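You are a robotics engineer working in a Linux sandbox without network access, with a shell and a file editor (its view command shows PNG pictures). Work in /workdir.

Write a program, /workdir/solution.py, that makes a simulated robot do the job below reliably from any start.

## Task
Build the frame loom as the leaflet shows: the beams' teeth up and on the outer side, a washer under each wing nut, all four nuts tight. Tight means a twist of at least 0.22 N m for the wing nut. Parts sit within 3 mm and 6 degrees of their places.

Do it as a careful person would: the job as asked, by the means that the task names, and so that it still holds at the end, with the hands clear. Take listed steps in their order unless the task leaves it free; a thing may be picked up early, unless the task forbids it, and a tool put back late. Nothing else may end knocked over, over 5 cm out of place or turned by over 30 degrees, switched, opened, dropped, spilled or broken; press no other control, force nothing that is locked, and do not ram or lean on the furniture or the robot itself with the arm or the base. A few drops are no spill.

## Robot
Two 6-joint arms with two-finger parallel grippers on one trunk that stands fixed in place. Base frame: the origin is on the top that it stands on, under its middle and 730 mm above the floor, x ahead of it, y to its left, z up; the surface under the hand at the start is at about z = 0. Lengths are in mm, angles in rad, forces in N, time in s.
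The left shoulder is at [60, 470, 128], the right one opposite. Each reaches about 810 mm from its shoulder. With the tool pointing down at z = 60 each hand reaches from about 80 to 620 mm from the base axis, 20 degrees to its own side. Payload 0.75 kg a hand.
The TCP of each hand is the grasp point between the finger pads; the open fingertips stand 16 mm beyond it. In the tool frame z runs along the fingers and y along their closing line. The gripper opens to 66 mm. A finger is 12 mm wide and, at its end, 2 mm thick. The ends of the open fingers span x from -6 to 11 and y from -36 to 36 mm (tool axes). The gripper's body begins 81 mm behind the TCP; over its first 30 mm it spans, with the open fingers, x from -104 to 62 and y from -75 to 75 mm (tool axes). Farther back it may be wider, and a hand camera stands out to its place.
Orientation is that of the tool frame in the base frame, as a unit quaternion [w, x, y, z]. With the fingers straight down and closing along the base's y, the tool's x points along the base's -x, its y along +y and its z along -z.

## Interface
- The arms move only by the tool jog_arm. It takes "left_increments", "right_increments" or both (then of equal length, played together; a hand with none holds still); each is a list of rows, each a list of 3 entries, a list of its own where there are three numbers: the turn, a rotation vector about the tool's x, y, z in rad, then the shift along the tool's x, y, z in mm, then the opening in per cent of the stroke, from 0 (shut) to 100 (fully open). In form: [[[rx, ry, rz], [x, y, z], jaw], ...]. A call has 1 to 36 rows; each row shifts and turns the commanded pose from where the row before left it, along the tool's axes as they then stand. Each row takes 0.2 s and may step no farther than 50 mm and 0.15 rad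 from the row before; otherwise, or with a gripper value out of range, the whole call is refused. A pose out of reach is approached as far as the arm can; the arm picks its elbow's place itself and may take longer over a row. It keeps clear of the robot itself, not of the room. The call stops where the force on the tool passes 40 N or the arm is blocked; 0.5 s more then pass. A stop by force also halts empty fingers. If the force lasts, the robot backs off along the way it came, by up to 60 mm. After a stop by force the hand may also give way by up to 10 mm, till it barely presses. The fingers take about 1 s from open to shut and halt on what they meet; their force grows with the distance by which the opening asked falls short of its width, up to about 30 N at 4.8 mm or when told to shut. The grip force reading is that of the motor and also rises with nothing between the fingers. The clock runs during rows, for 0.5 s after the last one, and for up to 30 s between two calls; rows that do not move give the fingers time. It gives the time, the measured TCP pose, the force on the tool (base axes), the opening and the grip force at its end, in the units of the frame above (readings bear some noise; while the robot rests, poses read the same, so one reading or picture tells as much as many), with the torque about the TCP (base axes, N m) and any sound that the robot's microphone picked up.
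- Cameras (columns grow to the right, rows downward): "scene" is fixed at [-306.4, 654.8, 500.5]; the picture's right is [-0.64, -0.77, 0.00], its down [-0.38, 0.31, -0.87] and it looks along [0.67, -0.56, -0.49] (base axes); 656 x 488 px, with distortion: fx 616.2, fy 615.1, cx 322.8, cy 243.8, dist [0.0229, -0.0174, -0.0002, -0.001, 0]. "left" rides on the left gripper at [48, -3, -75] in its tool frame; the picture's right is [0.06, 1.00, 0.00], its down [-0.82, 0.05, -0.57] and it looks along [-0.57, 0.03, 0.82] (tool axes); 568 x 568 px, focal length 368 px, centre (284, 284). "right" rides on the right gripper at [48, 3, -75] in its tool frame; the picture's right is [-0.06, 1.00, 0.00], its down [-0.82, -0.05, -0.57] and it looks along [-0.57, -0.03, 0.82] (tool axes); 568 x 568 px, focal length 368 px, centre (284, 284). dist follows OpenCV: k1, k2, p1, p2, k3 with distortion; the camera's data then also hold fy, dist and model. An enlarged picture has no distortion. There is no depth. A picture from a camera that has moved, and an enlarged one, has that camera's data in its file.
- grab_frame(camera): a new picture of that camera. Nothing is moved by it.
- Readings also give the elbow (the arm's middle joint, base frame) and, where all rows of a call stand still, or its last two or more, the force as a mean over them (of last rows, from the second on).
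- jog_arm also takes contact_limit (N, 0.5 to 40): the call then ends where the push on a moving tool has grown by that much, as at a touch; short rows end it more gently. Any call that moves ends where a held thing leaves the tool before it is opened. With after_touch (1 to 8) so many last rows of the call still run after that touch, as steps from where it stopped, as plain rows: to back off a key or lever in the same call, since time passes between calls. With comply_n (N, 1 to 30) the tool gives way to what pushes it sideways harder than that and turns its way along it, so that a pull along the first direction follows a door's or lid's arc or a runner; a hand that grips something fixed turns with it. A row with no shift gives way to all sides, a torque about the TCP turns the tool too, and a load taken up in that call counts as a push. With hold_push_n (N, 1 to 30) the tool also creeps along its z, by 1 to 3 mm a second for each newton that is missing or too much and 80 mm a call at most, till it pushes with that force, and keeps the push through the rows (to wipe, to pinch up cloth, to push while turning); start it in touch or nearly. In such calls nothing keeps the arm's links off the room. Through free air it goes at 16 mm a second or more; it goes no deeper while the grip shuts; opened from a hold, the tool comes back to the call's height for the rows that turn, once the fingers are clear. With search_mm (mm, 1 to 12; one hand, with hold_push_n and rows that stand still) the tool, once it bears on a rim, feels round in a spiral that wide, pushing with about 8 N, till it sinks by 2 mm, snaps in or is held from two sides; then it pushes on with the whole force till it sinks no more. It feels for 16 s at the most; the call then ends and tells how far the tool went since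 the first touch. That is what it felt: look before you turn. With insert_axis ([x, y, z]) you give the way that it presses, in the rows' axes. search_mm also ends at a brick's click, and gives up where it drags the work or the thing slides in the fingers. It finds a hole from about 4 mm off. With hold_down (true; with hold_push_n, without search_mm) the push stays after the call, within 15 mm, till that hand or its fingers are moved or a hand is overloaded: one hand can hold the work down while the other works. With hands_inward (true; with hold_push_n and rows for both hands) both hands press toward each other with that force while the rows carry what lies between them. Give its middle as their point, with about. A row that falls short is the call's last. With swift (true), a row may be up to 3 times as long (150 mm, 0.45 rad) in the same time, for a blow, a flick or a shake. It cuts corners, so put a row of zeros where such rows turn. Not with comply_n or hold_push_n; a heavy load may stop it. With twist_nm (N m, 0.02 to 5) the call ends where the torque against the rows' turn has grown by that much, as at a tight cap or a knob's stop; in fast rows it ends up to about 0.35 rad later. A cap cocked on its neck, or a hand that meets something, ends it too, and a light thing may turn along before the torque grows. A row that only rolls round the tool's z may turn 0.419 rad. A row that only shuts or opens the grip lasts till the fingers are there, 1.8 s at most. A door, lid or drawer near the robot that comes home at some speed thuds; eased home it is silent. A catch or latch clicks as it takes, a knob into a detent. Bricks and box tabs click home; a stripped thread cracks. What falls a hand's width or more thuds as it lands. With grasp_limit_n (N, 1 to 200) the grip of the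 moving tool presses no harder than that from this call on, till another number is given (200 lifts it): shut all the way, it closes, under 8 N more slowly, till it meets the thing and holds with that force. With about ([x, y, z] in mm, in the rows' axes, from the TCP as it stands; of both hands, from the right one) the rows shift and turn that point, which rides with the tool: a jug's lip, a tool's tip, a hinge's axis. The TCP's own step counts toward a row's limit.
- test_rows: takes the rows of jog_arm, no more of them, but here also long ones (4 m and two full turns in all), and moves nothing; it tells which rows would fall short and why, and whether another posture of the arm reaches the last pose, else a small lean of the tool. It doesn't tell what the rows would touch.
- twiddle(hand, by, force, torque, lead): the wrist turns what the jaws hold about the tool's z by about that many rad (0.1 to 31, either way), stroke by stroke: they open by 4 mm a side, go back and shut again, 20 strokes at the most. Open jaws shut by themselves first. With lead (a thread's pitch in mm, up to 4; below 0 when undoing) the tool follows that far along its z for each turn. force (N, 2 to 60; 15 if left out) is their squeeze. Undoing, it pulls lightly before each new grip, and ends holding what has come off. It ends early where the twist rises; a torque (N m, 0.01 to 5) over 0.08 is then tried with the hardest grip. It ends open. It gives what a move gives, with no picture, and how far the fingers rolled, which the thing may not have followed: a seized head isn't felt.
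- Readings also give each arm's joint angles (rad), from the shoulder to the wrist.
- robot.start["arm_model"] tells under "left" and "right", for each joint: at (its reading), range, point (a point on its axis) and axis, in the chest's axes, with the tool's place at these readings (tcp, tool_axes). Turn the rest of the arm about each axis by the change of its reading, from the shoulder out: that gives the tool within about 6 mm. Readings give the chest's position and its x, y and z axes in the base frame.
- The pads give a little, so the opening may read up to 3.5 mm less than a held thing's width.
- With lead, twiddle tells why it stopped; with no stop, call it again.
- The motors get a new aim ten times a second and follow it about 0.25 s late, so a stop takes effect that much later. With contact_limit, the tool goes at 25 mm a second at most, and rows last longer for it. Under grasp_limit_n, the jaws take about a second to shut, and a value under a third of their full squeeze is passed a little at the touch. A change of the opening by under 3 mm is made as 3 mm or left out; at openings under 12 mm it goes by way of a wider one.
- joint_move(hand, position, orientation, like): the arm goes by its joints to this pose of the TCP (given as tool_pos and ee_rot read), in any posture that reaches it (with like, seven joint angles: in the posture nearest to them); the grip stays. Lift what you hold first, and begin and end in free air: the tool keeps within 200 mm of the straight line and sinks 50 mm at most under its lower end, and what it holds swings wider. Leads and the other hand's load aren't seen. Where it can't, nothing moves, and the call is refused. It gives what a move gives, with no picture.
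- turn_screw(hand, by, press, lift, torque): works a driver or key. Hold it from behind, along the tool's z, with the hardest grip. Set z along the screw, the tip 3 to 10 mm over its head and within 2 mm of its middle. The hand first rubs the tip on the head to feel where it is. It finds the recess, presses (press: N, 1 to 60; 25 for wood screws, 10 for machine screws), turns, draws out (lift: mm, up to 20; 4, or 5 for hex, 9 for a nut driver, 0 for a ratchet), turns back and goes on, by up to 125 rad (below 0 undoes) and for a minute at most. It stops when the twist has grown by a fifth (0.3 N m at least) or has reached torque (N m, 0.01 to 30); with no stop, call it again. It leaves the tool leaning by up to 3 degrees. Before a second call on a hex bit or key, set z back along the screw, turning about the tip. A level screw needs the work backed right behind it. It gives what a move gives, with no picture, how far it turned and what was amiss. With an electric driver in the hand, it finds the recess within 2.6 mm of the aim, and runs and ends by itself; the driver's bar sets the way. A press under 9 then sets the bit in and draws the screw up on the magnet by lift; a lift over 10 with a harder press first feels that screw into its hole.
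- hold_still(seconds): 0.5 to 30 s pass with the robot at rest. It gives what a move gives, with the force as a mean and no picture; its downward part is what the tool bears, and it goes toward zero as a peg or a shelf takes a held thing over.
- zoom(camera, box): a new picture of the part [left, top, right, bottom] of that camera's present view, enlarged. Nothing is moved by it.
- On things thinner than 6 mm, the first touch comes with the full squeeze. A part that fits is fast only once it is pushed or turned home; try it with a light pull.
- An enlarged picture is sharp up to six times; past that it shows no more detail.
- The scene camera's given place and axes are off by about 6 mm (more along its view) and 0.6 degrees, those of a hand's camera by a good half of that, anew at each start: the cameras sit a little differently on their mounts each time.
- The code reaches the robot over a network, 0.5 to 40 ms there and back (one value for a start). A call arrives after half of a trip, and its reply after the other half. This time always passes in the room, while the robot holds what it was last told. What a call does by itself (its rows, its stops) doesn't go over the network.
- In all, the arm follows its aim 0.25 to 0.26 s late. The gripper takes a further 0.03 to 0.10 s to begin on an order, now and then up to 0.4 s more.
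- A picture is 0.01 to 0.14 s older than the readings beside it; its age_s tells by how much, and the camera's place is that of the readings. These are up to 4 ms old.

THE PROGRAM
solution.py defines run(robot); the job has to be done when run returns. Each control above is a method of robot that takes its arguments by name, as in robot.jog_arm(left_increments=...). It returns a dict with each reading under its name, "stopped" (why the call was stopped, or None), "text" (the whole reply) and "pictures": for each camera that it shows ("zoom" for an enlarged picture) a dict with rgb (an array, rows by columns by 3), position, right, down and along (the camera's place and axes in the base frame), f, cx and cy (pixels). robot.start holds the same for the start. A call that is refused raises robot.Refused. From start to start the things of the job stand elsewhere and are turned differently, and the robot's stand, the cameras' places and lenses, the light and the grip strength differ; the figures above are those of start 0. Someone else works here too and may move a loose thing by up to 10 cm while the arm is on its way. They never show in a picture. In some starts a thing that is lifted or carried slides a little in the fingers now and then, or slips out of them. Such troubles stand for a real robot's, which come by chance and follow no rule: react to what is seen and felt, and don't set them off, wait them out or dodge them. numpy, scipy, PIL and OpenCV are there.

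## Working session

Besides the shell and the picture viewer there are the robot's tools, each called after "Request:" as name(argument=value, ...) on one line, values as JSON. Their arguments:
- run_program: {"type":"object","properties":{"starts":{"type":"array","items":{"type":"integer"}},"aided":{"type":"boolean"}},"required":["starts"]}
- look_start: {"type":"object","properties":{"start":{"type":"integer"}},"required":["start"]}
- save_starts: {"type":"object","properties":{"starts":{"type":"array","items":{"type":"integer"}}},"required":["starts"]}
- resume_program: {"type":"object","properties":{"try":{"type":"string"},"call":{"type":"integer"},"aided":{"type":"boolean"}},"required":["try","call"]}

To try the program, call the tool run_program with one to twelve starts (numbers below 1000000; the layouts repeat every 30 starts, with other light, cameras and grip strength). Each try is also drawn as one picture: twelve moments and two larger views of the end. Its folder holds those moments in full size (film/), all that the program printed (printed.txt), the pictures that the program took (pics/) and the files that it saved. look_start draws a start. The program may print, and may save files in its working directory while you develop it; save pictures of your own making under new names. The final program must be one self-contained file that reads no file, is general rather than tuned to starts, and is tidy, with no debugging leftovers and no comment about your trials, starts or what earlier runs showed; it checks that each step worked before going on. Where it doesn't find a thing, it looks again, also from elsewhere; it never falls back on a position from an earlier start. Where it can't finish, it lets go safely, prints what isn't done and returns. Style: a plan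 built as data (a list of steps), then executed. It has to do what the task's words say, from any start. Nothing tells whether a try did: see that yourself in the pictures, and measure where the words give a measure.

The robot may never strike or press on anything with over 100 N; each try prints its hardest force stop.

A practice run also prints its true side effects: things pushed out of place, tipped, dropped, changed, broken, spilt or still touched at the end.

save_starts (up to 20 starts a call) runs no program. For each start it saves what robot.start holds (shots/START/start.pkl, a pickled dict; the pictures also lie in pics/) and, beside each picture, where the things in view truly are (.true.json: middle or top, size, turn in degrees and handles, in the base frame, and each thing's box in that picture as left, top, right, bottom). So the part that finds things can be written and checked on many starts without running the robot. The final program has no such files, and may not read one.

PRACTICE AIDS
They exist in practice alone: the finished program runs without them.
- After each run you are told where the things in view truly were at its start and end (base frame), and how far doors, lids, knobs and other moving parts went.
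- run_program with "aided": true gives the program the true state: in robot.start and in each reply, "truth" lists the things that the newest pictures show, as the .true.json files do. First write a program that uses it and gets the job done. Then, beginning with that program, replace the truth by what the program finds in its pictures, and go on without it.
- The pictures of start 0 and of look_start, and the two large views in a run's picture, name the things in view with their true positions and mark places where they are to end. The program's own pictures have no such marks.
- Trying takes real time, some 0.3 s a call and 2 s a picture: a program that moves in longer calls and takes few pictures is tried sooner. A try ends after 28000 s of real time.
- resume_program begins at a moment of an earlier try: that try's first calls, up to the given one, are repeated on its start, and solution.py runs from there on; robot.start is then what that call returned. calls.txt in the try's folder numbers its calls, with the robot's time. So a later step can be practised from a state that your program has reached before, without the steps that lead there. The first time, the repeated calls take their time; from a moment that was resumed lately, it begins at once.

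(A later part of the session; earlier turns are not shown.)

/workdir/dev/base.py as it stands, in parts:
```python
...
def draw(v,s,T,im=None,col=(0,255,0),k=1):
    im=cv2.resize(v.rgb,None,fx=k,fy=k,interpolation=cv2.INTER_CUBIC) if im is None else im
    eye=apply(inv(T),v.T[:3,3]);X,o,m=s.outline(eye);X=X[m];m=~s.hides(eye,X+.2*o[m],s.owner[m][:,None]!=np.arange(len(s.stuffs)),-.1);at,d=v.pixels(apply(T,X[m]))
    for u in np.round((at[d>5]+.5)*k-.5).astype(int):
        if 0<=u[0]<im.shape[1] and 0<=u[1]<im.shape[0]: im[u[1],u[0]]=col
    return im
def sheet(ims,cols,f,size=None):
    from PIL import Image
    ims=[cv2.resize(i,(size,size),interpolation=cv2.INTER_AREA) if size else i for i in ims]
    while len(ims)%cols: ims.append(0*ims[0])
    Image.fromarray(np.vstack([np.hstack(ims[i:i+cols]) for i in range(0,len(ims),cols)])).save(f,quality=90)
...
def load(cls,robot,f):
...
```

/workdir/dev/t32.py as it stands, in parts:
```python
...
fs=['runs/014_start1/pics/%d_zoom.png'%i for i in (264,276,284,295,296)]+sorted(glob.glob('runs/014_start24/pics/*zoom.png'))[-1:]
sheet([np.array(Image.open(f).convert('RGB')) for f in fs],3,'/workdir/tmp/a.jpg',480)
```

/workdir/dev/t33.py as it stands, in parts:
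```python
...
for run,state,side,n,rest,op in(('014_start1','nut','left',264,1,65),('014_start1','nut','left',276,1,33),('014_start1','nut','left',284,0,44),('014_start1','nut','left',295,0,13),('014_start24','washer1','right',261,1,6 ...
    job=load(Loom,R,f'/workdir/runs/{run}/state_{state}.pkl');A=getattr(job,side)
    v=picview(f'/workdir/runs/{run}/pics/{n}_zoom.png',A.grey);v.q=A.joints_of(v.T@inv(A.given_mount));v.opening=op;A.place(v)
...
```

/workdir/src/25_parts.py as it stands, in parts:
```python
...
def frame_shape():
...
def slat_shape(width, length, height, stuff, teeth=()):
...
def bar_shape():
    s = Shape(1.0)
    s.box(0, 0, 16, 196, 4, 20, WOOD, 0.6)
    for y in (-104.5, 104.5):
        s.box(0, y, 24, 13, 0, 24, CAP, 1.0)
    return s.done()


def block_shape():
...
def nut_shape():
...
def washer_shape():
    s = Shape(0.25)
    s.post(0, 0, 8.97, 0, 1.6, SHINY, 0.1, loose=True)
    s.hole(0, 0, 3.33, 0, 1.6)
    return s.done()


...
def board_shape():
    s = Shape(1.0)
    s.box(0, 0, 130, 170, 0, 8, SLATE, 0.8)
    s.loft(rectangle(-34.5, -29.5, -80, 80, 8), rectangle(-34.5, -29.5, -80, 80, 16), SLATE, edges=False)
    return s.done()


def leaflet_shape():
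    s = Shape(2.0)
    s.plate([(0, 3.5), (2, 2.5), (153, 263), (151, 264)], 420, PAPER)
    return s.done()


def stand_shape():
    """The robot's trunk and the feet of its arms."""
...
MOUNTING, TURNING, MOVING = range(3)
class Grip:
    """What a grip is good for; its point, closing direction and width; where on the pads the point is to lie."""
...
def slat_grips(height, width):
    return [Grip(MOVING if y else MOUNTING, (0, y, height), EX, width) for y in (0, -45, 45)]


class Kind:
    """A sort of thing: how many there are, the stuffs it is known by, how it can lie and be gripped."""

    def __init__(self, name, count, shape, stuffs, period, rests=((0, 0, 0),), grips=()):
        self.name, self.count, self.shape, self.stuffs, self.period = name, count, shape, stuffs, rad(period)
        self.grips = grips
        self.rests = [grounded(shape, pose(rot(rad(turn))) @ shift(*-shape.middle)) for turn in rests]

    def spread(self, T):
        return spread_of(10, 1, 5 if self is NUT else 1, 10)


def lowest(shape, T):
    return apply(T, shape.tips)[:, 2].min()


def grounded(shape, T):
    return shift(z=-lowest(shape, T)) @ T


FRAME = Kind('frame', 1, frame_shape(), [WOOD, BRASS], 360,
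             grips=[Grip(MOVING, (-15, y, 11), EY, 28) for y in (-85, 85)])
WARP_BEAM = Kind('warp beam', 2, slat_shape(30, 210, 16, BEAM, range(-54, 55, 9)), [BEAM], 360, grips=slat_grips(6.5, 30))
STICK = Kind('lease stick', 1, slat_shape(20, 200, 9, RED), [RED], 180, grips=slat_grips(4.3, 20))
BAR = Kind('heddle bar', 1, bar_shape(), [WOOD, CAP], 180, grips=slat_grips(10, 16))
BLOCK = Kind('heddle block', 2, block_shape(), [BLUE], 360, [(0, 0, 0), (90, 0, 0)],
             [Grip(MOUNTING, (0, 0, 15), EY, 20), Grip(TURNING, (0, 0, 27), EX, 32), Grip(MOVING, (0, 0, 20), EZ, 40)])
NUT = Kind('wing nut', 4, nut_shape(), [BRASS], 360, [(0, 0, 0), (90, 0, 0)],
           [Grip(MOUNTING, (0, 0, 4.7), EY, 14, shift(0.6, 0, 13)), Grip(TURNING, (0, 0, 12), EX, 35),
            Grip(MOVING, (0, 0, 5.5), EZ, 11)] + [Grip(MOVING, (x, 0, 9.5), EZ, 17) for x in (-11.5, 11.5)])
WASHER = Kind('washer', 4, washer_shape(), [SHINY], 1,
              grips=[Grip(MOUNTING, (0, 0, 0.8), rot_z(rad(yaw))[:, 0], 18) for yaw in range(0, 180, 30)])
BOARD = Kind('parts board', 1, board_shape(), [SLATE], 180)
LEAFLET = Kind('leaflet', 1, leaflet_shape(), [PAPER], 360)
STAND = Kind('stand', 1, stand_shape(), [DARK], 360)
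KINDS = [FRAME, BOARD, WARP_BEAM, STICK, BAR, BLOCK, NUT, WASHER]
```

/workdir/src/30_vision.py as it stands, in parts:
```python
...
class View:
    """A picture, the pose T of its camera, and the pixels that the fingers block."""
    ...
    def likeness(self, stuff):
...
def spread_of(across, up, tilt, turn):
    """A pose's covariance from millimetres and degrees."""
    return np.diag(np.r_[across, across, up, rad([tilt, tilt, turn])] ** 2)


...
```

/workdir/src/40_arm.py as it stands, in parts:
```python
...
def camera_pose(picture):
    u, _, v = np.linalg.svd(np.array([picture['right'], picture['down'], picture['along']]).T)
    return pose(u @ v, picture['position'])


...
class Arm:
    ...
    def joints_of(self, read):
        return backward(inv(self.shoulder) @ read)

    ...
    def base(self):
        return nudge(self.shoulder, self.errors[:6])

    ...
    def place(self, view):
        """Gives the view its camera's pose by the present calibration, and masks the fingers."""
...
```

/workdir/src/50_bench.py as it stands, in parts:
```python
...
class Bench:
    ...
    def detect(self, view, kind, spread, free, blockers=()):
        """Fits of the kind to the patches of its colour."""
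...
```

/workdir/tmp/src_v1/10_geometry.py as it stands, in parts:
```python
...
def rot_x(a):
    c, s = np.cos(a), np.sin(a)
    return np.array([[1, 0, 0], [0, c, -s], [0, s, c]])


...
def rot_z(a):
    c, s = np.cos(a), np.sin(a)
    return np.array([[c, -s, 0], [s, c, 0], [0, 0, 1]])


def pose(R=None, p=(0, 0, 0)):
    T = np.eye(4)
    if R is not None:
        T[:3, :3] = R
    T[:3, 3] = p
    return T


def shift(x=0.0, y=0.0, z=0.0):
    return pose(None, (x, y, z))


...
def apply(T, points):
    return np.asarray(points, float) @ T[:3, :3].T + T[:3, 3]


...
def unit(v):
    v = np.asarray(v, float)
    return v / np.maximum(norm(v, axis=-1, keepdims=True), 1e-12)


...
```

```bash
cd /workdir && grep -v "creep\|travel" runs/021_start1/log.txt | cut -c1-150 | awk '/STEP wing nut 1/{f=1} f' | grep -v "STROKE\|TWIST\|SAVED\|fit frame" | head -120; grep -h "PECK washer" runs/021*/log.txt | cut -d' ' -f4-7 | tr '\n' ';'
```

```text
389 t534 STEP wing nut 1
389 t534 STAND wing nut left -36.00 17.10 [383.02 -75.41 7.08] -> (271.3 -3.7 2.1|16.7 -4.5 -29.8)
392 t538 fit wing nut share 0.92 298 [0.14 0.07 0.36 -1.74 -0.67 2.78]
397 t544 grip error (0.1 0.6 0.2|-0.2 -0.2 0.3)
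398 t545 opening 33.50 35
403 t555 fit wing nut share 0.87 237 [0.31 0.84 -1.46 0.54 0.11 0.41]
403 t555 in hand (-7.3 0.2 19.8|-94.1 95.0 -49.0)
412 t566 fit wing nut share 0.79 249 [-0.92 -0.28 0.48 0.21 1.14 -0.42]
417 t572 grip error (1.0 1.1 1.1|-0.3 0.4 -0.0)
418 t573 opening 12.70 14
422 t577 fit wing nut share 0.89 219 [0.38 -0.02 -0.23 -0.01 0.50 -0.24]
422 t577 in hand (-1.1 0.0 16.7|0.4 -180.0 -0.1)
428 t582 ALIGN 1.15
433 t588 ALIGN 0.72
434 t590 PECK wing nut (0, 0) 2.52 [-3.60 1.90 16.00]
441 t598 fit wing nut share 0.84 249 [0.34 -0.15 0.07 -0.33 -0.75 -0.00]
441 t598 CONFIRM wing nut True (-0.3 0.1 0.1|0.3 0.8 -0.0) 43.50
512 t731 fit wing nut share 0.69 218 [-0.09 -0.03 0.03 0.28 1.33 -0.05]
512 t731 CONFIRM wing nut True (-0.1 -0.1 0.0|-0.5 1.2 -0.1) 37.70
512 t731 STEP wing nut 2
512 t731 STAND wing nut right -29.00 25.90 [290.88 -126.32 6.83] -> (273.4 -8.0 3.1|15.6 -27.0 -117.6)
516 t738 fit wing nut share 0.80 250 [-0.01 2.73 -0.82 -2.15 -0.85 5.56]
521 t743 grip error (-0.7 -0.2 -0.1|-0.5 -0.3 0.1)
522 t744 opening 33.50 35
527 t750 fit wing nut share 0.90 248 [0.45 -0.28 -0.72 -0.70 -0.15 1.44]
527 t750 in hand (-8.1 -0.0 18.7|-88.3 90.8 -52.7)
537 t767 fit wing nut share 0.86 281 [-0.13 1.33 0.85 1.03 -0.39 0.72]
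542 t772 grip error (-0.6 -1.2 -0.3|0.1 -0.4 -0.1)
543 t774 opening 12.70 14
548 t784 fit wing nut share 0.93 229 [0.15 0.21 -0.46 0.06 0.41 0.29]
548 t784 in hand (1.0 -0.1 17.6|-0.5 -179.6 0.6)
554 t790 ALIGN 0.75
555 t792 PECK wing nut (0, 0) 1.12 [-2.90 2.30 14.70]
559 t795 fit wing nut share 0.95 235 [0.18 0.40 0.01 -0.18 -0.76 2.49]
559 t795 in hand (0.6 -0.3 17.6|-4.4 -179.5 -0.6)
565 t800 ALIGN 1.56
570 t806 ALIGN 0.63
571 t808 PECK wing nut (0, 0) 1.40 [-1.80 0.70 8.70]
578 t816 fit wing nut share 0.85 254 [0.07 0.14 0.11 1.43 0.13 -0.00]
578 t816 CONFIRM wing nut True (-0.1 0.1 0.1|-0.2 1.4 -0.0) 43.12
652 t945 fit wing nut share 0.78 238 [0.12 0.01 0.00 -0.53 0.51 -0.00]
652 t945 CONFIRM wing nut True (0.1 -0.1 0.0|0.1 0.7 -0.0) 37.52
652 t945 STEP wing nut 3
652 t945 MOVE wing nut right [182.14 -171.49 8.99] -> (270.0 -6.0 0.0|-0.0 0.0 3.5)
656 t950 fit wing nut share 0.23 73 [1.58 0.75 -0.67 2.11 -2.00 -0.83]
658 t951 found wing nut [3.81 6.64 6.21 1.62 -0.05 -0.15]
658 t951 TROUBLE wing nut 3 the wing nut is not where it was
661 t954 STAND wing nut right -36.00 17.26 [248.40 -219.62 7.05] -> (272.3 -7.3 2.1|10.4 -18.1 -118.9)
664 t960 fit wing nut share 0.79 255 [-1.78 0.90 -0.28 1.11 -0.23 1.56]
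669 t965 grip error (0.0 0.6 0.3|-0.0 0.3 -0.3)
670 t966 opening 33.50 35
675 t974 fit wing nut share 0.86 235 [-0.20 -0.30 -0.26 -0.46 0.29 -0.18]
675 t974 in hand (-6.8 -0.4 19.4|-94.7 94.2 -48.0)
685 t990 fit wing nut share 0.86 260 [0.08 0.73 0.78 0.48 -0.68 0.09]
690 t996 grip error (0.0 0.1 1.7|0.2 0.1 0.2)
691 t998 opening 12.70 14
695 t1004 fit wing nut share 0.90 219 [0.38 0.57 -0.37 0.14 0.35 0.52]
695 t1004 in hand (-0.1 0.0 16.4|0.8 179.9 -0.6)
701 t1009 ALIGN 1.02
706 t1015 ALIGN 0.48
707 t1017 PECK wing nut (0, 0) 1.07 [-0.50 1.00 9.60]
711 t1020 fit wing nut share 0.98 236 [0.05 0.02 -0.12 -0.66 0.27 3.60]
711 t1020 in hand (-0.2 -0.0 16.5|-6.4 -179.2 0.3)
717 t1025 ALIGN 0.78
718 t1027 PECK wing nut (0, 0) 0.70 [-1.70 2.40 12.70]
722 t1030 fit wing nut share 0.96 233 [0.27 0.05 0.09 -0.82 0.51 1.39]
722 t1030 in hand (-0.4 -0.2 16.4|-8.6 -178.2 0.2)
728 t1035 ALIGN 2.14
733 t1041 ALIGN 0.85
734 t1044 PECK wing nut (0, 0) -0.53 [-1.10 3.30 14.60]
738 t1046 fit wing nut share 0.74 163 [-0.64 -0.72 -0.18 -1.49 1.37 17.52]
738 t1046 in hand (0.6 -0.2 16.6|-35.2 -172.7 0.5)
744 t1052 ALIGN 0.83
745 t1054 PECK wing nut (1, 0) -1.20 [-1.30 1.70 14.60]
749 t1057 fit wing nut share 0.78 166 [-0.02 0.19 -0.15 0.32 0.09 0.01]
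749 t1057 in hand (0.5 -0.0 16.7|-35.2 -172.9 1.0)
755 t1062 ALIGN 1.07
760 t1068 ALIGN 2.15
765 t1074 ALIGN 0.81
766 t1076 PECK wing nut (-1, 0) 1.28 [-0.20 2.20 12.00]
773 t1083 fit wing nut share 0.73 221 [0.18 0.17 0.12 0.80 -0.47 -0.02]
773 t1083 CONFIRM wing nut True (-0.2 0.0 0.1|-0.1 0.9 -0.0) 43.50
843 t1214 fit wing nut share 0.72 224 [-0.16 0.06 0.01 -1.14 0.34 -0.00]
843 t1214 CONFIRM wing nut True (0.1 -0.1 0.0|0.9 -0.7 -0.0) 37.87
843 t1214 STEP wing nut 4
843 t1214 MOVE wing nut right [184.80 -173.79 5.77] -> (182.5 -165.7 7.0|88.7 18.2 18.2)
847 t1223 fit wing nut share 0.67 181 [-0.99 0.86 0.92 3.01 -1.80 -0.47]
852 t1229 grip error (0.0 -0.3 -0.6|-0.3 0.0 0.0)
853 t1230 opening 33.50 35
858 t1233 fit wing nut share 0.78 219 [0.18 -0.66 -0.52 -5.01 -2.02 0.33]
858 t1233 in hand (-8.2 0.1 12.3|-68.8 69.2 -69.8)
864 t1240 STAND wing nut right -36.00 18.00 [186.00 -174.00 7.00] -> (272.4 -7.4 2.2|10.9 -18.8 -118.8)
867 t1243 fit wing nut share 0.81 258 [1.81 1.67 -1.01 -6.29 15.27 -0.88]
867 t1243 TROUBLE wing nut 4 the wing nut does not lie as it seemed to
870 t1245 MOVE wing nut right [187.67 -172.38 5.98] -> (182.6 -165.7 7.0|88.8 17.5 17.5)
873 t1250 fit wing nut share 0.88 238 [1.35 -0.78 1.16 0.42 2.09 0.85]
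878 t1256 grip error (-0.4 -0.5 0.2|-0.0 0.1 0.2)
879 t1257 opening 8.40 17
881 t1259 TROUBLE wing nut 4 the fingers missed the wing nut
884 t1262 MOVE wing nut right [189.14 -173.11 6.95] -> (182.4 -165.7 7.0|88.6 18.3 18.3)
887 t1264 fit wing nut share 0.12 31 [0.47 -0.64 -0.17 2.96 5.28 1.28]
889 t1265 found wing nut [0.13 -16.06 -1.16 0.09 -0.15 1.05]
889 t1265 TROUBLE wing nut 4 the wing nut is not where it was
892 t1267 MOVE wing nut right [194.68 -181.94 6.33] -> (189.1 -184.9 7.0|72.4 64.2 64.2)
895 t1272 fit wing nut share 0.83 220 [-0.35 0.38 -0.06 -8.39 1.75 -0.80]
900 t1277 grip error (1.5 0.2 -0.5|-0.4 0.5 -0.4)
901 t1278 opening 8.60 17
903 t1280 TROUBLE wing nut 4 the fingers missed the wing nut
906 t1283 MOVE wing nut right [194.33 -181.64 6.15] -> (189.1 -184.8 7.0|72.6 63.8 63.8)
909 t1285 fit wing nut share 0.11 30 [-0.26 -1.47 -0.21 -1.88 2.16 7.12]
911 t1286 found wing nut [11.09 -7.24 0.79 0.30 0.17 0.94]
911 t1286 TROUBLE wing nut 4 the wing nut is not where it was
914 t1289 STAND wing nut right 36.00 19.79 [202.59 -181.14 6.43] -> (267.0 -6.0 2.4|15.5 15.5 89.0)
917 t1292 fit wing nut share 0.58 152 [-1.24 -0.87 -1.82 8.58 9.86 -8.91]
917 t1292 TROUBLE wing nut 4 the wing nut does not lie as it seemed to
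920 t1295 MOVE wing nut right [202.25 -182.98 4.41] -> (191.0 -191.6 7.0|46.5 96.6 96.6)
923 t1300 fit wing nut share 0.85 217 [0.30 0.34 0.92 -21.25 -23.17 5.07]
928 t1306 grip error (-0.0 0.1 -0.6|-0.1 -0.0 0.0)
929 t1307 opening 8.60 17
931 t1309 TROUBLE wing nut 4 the fingers missed the wing nut
washer (0, 0) 5.89;washer (0, 0) 5.85;washer (0, 0) 3.10;washer (0, 0) 1.79;washer (0, 0) 4.60;washer (0, 0) 5.89;washer (0, 0) 5.07;washer (0, 0) 2.16;washer (0, 0) 6.64;washer (0, 0) 0.99;washer (0, 0) 5.11;washer (0, 0) 4.50;washer (0, 0) 4.41;
```

```bash
cd /workdir && cat dev/refine2.py dev/t28.py; ls runs/021_start1/pics | tail -12; ls runs/021_start1/pics | wc -l; tail -5 runs/021_start1/calls.txt | cut -c1-200; cat runs/021_start1/pics/$(ls runs/021_start1/pics | grep json | tail -1)
```

```text
exec(open('/workdir/dev/t28.py').read().split('if __name')[0])
def refine(make,P,free,items,rounds=4,mm=2,sig=3.0):
    P=dict(P);P00=dict(P)
    for it in range(rounds):
        s=make(P);ds={}
        for k in free:
            for e in (1e-4,-1e-4):
                ds[k]=(make({**P,k:P[k]+e}),e)
                if len(ds[k][0].X)==len(s.X): break
        A=np.zeros((len(free),)*2);b=np.zeros(len(free));R=[]
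        for o in items:
            f=Fit(s,o['T'],o['spread'],o['views'],mm,o.get('blockers',()))
            for v in o['views']: v.cache.clear()
            if f.count<20: continue
            o['T']=T=f.T;o['f']=f
            M=[];J=[];K=[];W=[]
            for e in f.edges:
                m,j=misses(e,T);eye=apply(inv(T),e['view'].T[:3,3])
                K.append(np.array([(m-misses({**e,'X':ds[k][0].outline(eye,e['k'])[0]},T)[0])/ds[k][1] for k in free]).T)
                M.append(m);J.append(j);W.append(e['weight']/(1+(m/(e['leeway']*.8))**2)**2)
            M,J,K,W=map(np.concatenate,(M,J,K,W));pr=np.linalg.inv(o['spread']);R.append((np.sqrt((W*M*M).sum()/W.sum()),f.share))
            Hi=np.linalg.inv(J.T*W@J+pr);KJ=K.T*W@J
            A+=K.T*W@K-KJ@Hi@KJ.T;b+=K.T*W@M-KJ@Hi@(J.T*W@M)
        d=np.linalg.solve(A+np.eye(len(free))/sig**2,b+np.array([P00[k]-P[k] for k in free])/sig**2)
        for k,x in zip(free,d): P[k]+=x
        print('rms,share',np.mean(R,0).round(3),' '.join(f'{k}={P[k]:.2f}' for k in free))
    return P
def picview(f,grey=None):
    from PIL import Image
    p=json.load(open(f.replace('.png','.json')));p['rgb']=np.array(Image.open(f).convert('RGB'));v=View(p,grey);v.T=camera_pose(p);return v
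exec(open('/workdir/dev/base.py').read())
def prepare(st,verbose=True):
    run=f'012_start{st}';truth,start=pickle.load(open(f'runs/{run}/truth.pkl','rb'))
    class R: pass
    R.start=start;b=Bench();A={};V={};t=time.time()
    for side in ('left','right'):
        a=A[side]=Arm(R,side);a.grey=loadviews(run,'survey',a)[0].grey
        V[side]=loadviews(run,'survey',a);b.sight_fingers(a,V[side])
        for v in V[side]: b.sight_marks(a,v,(FRAME,STICK,BAR) if side=='left' else (BOARD,FRAME,STICK))
    res=calibrate(b.sights)
    if verbose: print(st,'%.1fs'%(time.time()-t),[round(x[1],2) for x in TRACE if x[0]=='finger'][-2:],' '.join('%s%.0f'%(s.thing.kind.name[:1] if s.thing else '\nF',r) for s,r in zip(b.sights,res)))
    return b,A,[A[s].place(v) for s in A for v in V[s]],truth
if __name__=='__main__':
  for st in map(int,sys.argv[1:]):
    b,A,V,truth=prepare(st,False);t=time.time();TRACE.clear();b.find_leaflet(V);b.gather(V);print(st,'%.1fs'%(time.time()-t),end=' ')
    for t in b.things[1:]:
        g=min([u for u in truth if u['name'].endswith(t.kind.name)] or [dict(centre=(0,0,0),yaw=0)],key=lambda u:norm(t.middle-u['centre']));print(t.kind.name.split()[-1][:3],*(t.middle-g['centre']).round().astype(int),'/%d'%round(deg(wrap(yaw_of(t.T)-rad(g['yaw'])))),end='; ')
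    print('MISSING',[k.name for k in KINDS if b.missing(k)])
969_zoom.json
969_zoom.png
971_right.json
971_right.png
977_zoom.json
977_zoom.png
983_zoom.json
983_zoom.png
997_zoom.json
997_zoom.png
999_right.json
999_right.png
266
948 1328.6 s jog_arm
949 1329.4 s jog_arm
950 1330.3 s jog_arm
951 1331.4 s jog_arm
952 1333.8 s jog_arm
{"position": [180.7, -150.5, 139.2], "right": [0.7293, 0.6818, 0.0572], "down": [0.5176, -0.6045, 0.6055], "along": [0.4474, -0.412, -0.7938], "f": 368.1, "cx": 284.0, "cy": 284.0, "age_s": 0.032}
```

```bash
cd /workdir && python3 - <<'E'
import re
p='src/25_parts.py';s=open(p).read()
old=s[s.index("class Kind:"):]
new='''class Kind:
    """A sort of thing: how many there are, the stuffs it is known by, its grips, and its rests as (tilt, roll)."""

    def __init__(self, name, count, shape, stuffs, period, grips=(), rests=((0, 0),)):
        self.name, self.count, self.shape, self.stuffs, self.period = name, count, shape, stuffs, rad(period)
        self.grips = grips
        self.rests = [grounded(shape, pose(rot_x(rad(tilt)) @ rot_z(rad(roll))) @ shift(*-shape.middle))
                      for tilt, roll in rests]

    def spread(self, T):
        return spread_of(10, 1, 5 if self is NUT else 1, 0.01 if self is WASHER else 10)


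def lowest(shape, T):
    return apply(T, shape.tips)[:, 2].min()


def grounded(shape, T):
    return shift(z=-lowest(shape, T)) @ T


FRAME = Kind('frame', 1, frame_shape(), [WOOD, BRASS], 360, [Grip(MOVING, (-15, y, 11), EY, 28) for y in (-85, 85)])
WARP_BEAM = Kind('warp beam', 2, slat_shape(30, 210, 16, BEAM, range(-54, 55, 9)), [BEAM], 360, slat_grips(6.5, 30))
STICK = Kind('lease stick', 1, slat_shape(20, 200, 9, RED), [RED], 180, slat_grips(4.3, 20))
BAR = Kind('heddle bar', 1, bar_shape(), [WOOD, CAP], 180, slat_grips(10, 16))
BLOCK = Kind('heddle block', 2, block_shape(), [BLUE], 360,
             [Grip(MOUNTING, (0, 0, 15), EY, 20), Grip(TURNING, (0, 0, 27), EX, 32), Grip(MOVING, (0, 0, 20), EZ, 40)],
             [(0, 0), (90, 0)])
NUT = Kind('wing nut', 4, nut_shape(), [BRASS], 360,
           [Grip(MOUNTING, (0, 0, 4.7), EY, 14, shift(0.6, 0, 13)), Grip(TURNING, (0, 0, 12), EX, 35),
            Grip(MOVING, (0, 0, 5.5), EZ, 11)]
           + [Grip(MOVING, (12.3 * side, 0, 11.8), unit([0.84 * side, 0, -0.54]), 10) for side in (-1, 1)],
           [(0, 0), (90, 0), (90, 18.6), (90, -18.6), (121, 0)])
WASHER = Kind('washer', 4, washer_shape(), [SHINY], 1,
              [Grip(MOUNTING, (0, 0, 0.8), rot_z(rad(yaw))[:, 0], 18, shift(3.15, 0, 11)) for yaw in range(0, 180, 30)])
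BOARD = Kind('parts board', 1, board_shape(), [SLATE], 180)
LEAFLET = Kind('leaflet', 1, leaflet_shape(), [PAPER], 360)
STAND = Kind('stand', 1, stand_shape(), [DARK], 360)
KINDS = [FRAME, BOARD, WARP_BEAM, STICK, BAR, BLOCK, NUT, WASHER]
# ridges that a washer overhangs on both sides: their distance from the middle, half length and height
RIDGES = {BOARD: (32, 80, 16), BLOCK: (13.2, 10, 40)}
'''
s=s.replace(old,new);open(p,'w').write(s)
E
cat > dev/t34.py <<'E'
exec(open('/workdir/dev/base.py').read())
from PIL import Image
class R: n=0
def views(run,state):
    job=load(Loom,R,f'runs/{run}/state_{state}.pkl');out=[]
    for f in sorted(glob.glob(f'runs/{run}/pics/*_zoom.json'),key=lambda f:int(os.path.basename(f).split('_')[0])):
        p=json.load(open(f));p['rgb']=np.array(Image.open(f.replace('.json','.png')).convert('RGB'))
        C=camera_pose(p);g=C[:3,3]-C[:3,2]*C[2,3]/C[2,2]
        for a in job.arms:
            read=C@inv(a.given_mount);q=a.joints_of(shift(*-np.median(a.skews,0))@read)
            if abs(q[3])<2 and (a.side=='right')==(C[1,3]<-45):
                v=View(p,a.grey);v.q=q;v.opening=65;a.place(v);v.name=os.path.basename(f)[:-10];out.append(v)
    return job,out
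if __name__=='__main__':
  ims=[]
  for run,state,n0 in(('021_start1',10,600),('021_start24',9,400)):
    job,V=views(run,state);job.things=[]
    for v in V:
        if int(v.name)<n0 or v.T[2,3]>175: continue
        v.blocked[:]=False
        if (v.likeness(BRASS)>.5).mean()<.05 or (v.likeness(DARK)>.5).mean()>.15: continue
        t=time.time();TRACE.clear();F=job.detect(v,NUT,NUT.spread,~v.blocked)
        im=v.rgb.copy()
        for x in TRACE[:1]:
            im=draw(v,NUT.shape,x[7],im);print(run,v.name,'%.1fs share %.2f fill %.2f n %d'%(time.time()-t,x[1],x[3],x[4]),x[5],'tilt %.0f roll %.0f'%(deg(np.arccos(x[7][2,2])),deg(np.arcsin(x[7][2,0]))))
        cv2.putText(im,v.name,(5,40),0,1.3,(255,0,0),3);ims.append(im);v.cache.clear()
  sheet(ims,7,'tmp/a.jpg',190)
E
python3 dev/t34.py
```

```text
021_start1 710 0.3s share 0.71 fill 0.91 n 185 [ 184.   -173.73    7.25] tilt 91 roll -2
021_start1 718 0.3s share 0.80 fill 0.90 n 257 [ 246.86 -218.68    6.62] tilt 90 roll -0
021_start1 730 0.2s share 0.51 fill 0.90 n 164 [259.41  17.51  13.27] tilt 18 roll -4
021_start1 740 0.2s share 0.86 fill 0.78 n 260 [272.25  -6.71   9.78] tilt 1 roll -1
021_start1 906 0.4s share 0.69 fill 0.88 n 190 [ 183.73 -172.97    6.35] tilt 96 roll 3
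021_start1 917 0.3s share 0.30 fill 0.95 n 86 [ 182.67 -163.33    9.46] tilt 76 roll 5
021_start1 926 0.2s share 0.81 fill 0.91 n 259 [ 187.66 -172.38    5.99] tilt 90 roll -17
021_start1 932 0.3s share 0.87 fill 0.92 n 237 [ 189.26 -173.16    6.31] tilt 89 roll -18
021_start1 946 0.3s share 0.60 fill 0.86 n 150 [ 193.97 -182.26    7.78] tilt 91 roll -18
021_start1 955 0.3s share 0.84 fill 0.91 n 224 [ 194.16 -181.79    7.33] tilt 91 roll -19
021_start1 969 0.4s share 0.72 fill 0.85 n 207 [ 202.55 -182.47    7.36] tilt 91 roll -18
021_start1 977 0.3s share 0.75 fill 0.92 n 199 [ 202.1  -182.3     5.69] tilt 92 roll -19
021_start1 983 0.4s share 0.84 fill 0.92 n 213 [ 202.15 -182.14    6.27] tilt 90 roll -18
021_start1 997 0.3s share 0.73 fill 0.90 n 193 [ 205.66 -177.88    5.33] tilt 92 roll -16
021_start1 1000 0.3s share 0.71 fill 0.89 n 212 [ 205.59 -177.81    6.03] tilt 92 roll -18
021_start24 457 0.2s share 0.83 fill 0.90 n 267 [234.48 -52.6    6.99] tilt 90 roll 16
021_start24 464 0.2s share 0.96 fill 0.95 n 257 [ 187.19 -102.8     8.34] tilt 94 roll 7
021_start24 486 0.2s share 0.73 fill 0.69 n 234 [266.69  -6.87   9.51] tilt 1 roll 1
021_start24 593 0.3s share 0.90 fill 0.90 n 282 [ 229.79 -125.05    7.18] tilt 90 roll -0
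021_start24 605 0.2s share 0.38 fill 0.89 n 122 [263.52  28.02  10.56] tilt 12 roll 5
021_start24 615 0.2s share 0.86 fill 0.75 n 271 [273.44  -6.81  10.27] tilt 1 roll 1
021_start24 723 0.3s share 0.71 fill 0.89 n 197 [233.79 -52.7    8.27] tilt 91 roll 18
021_start24 737 0.3s share 0.70 fill 0.86 n 190 [227.44 -53.48   8.73] tilt 91 roll 19
021_start24 740 0.3s share 0.68 fill 0.86 n 198 [227.44 -53.54   8.89] tilt 91 roll 19
```

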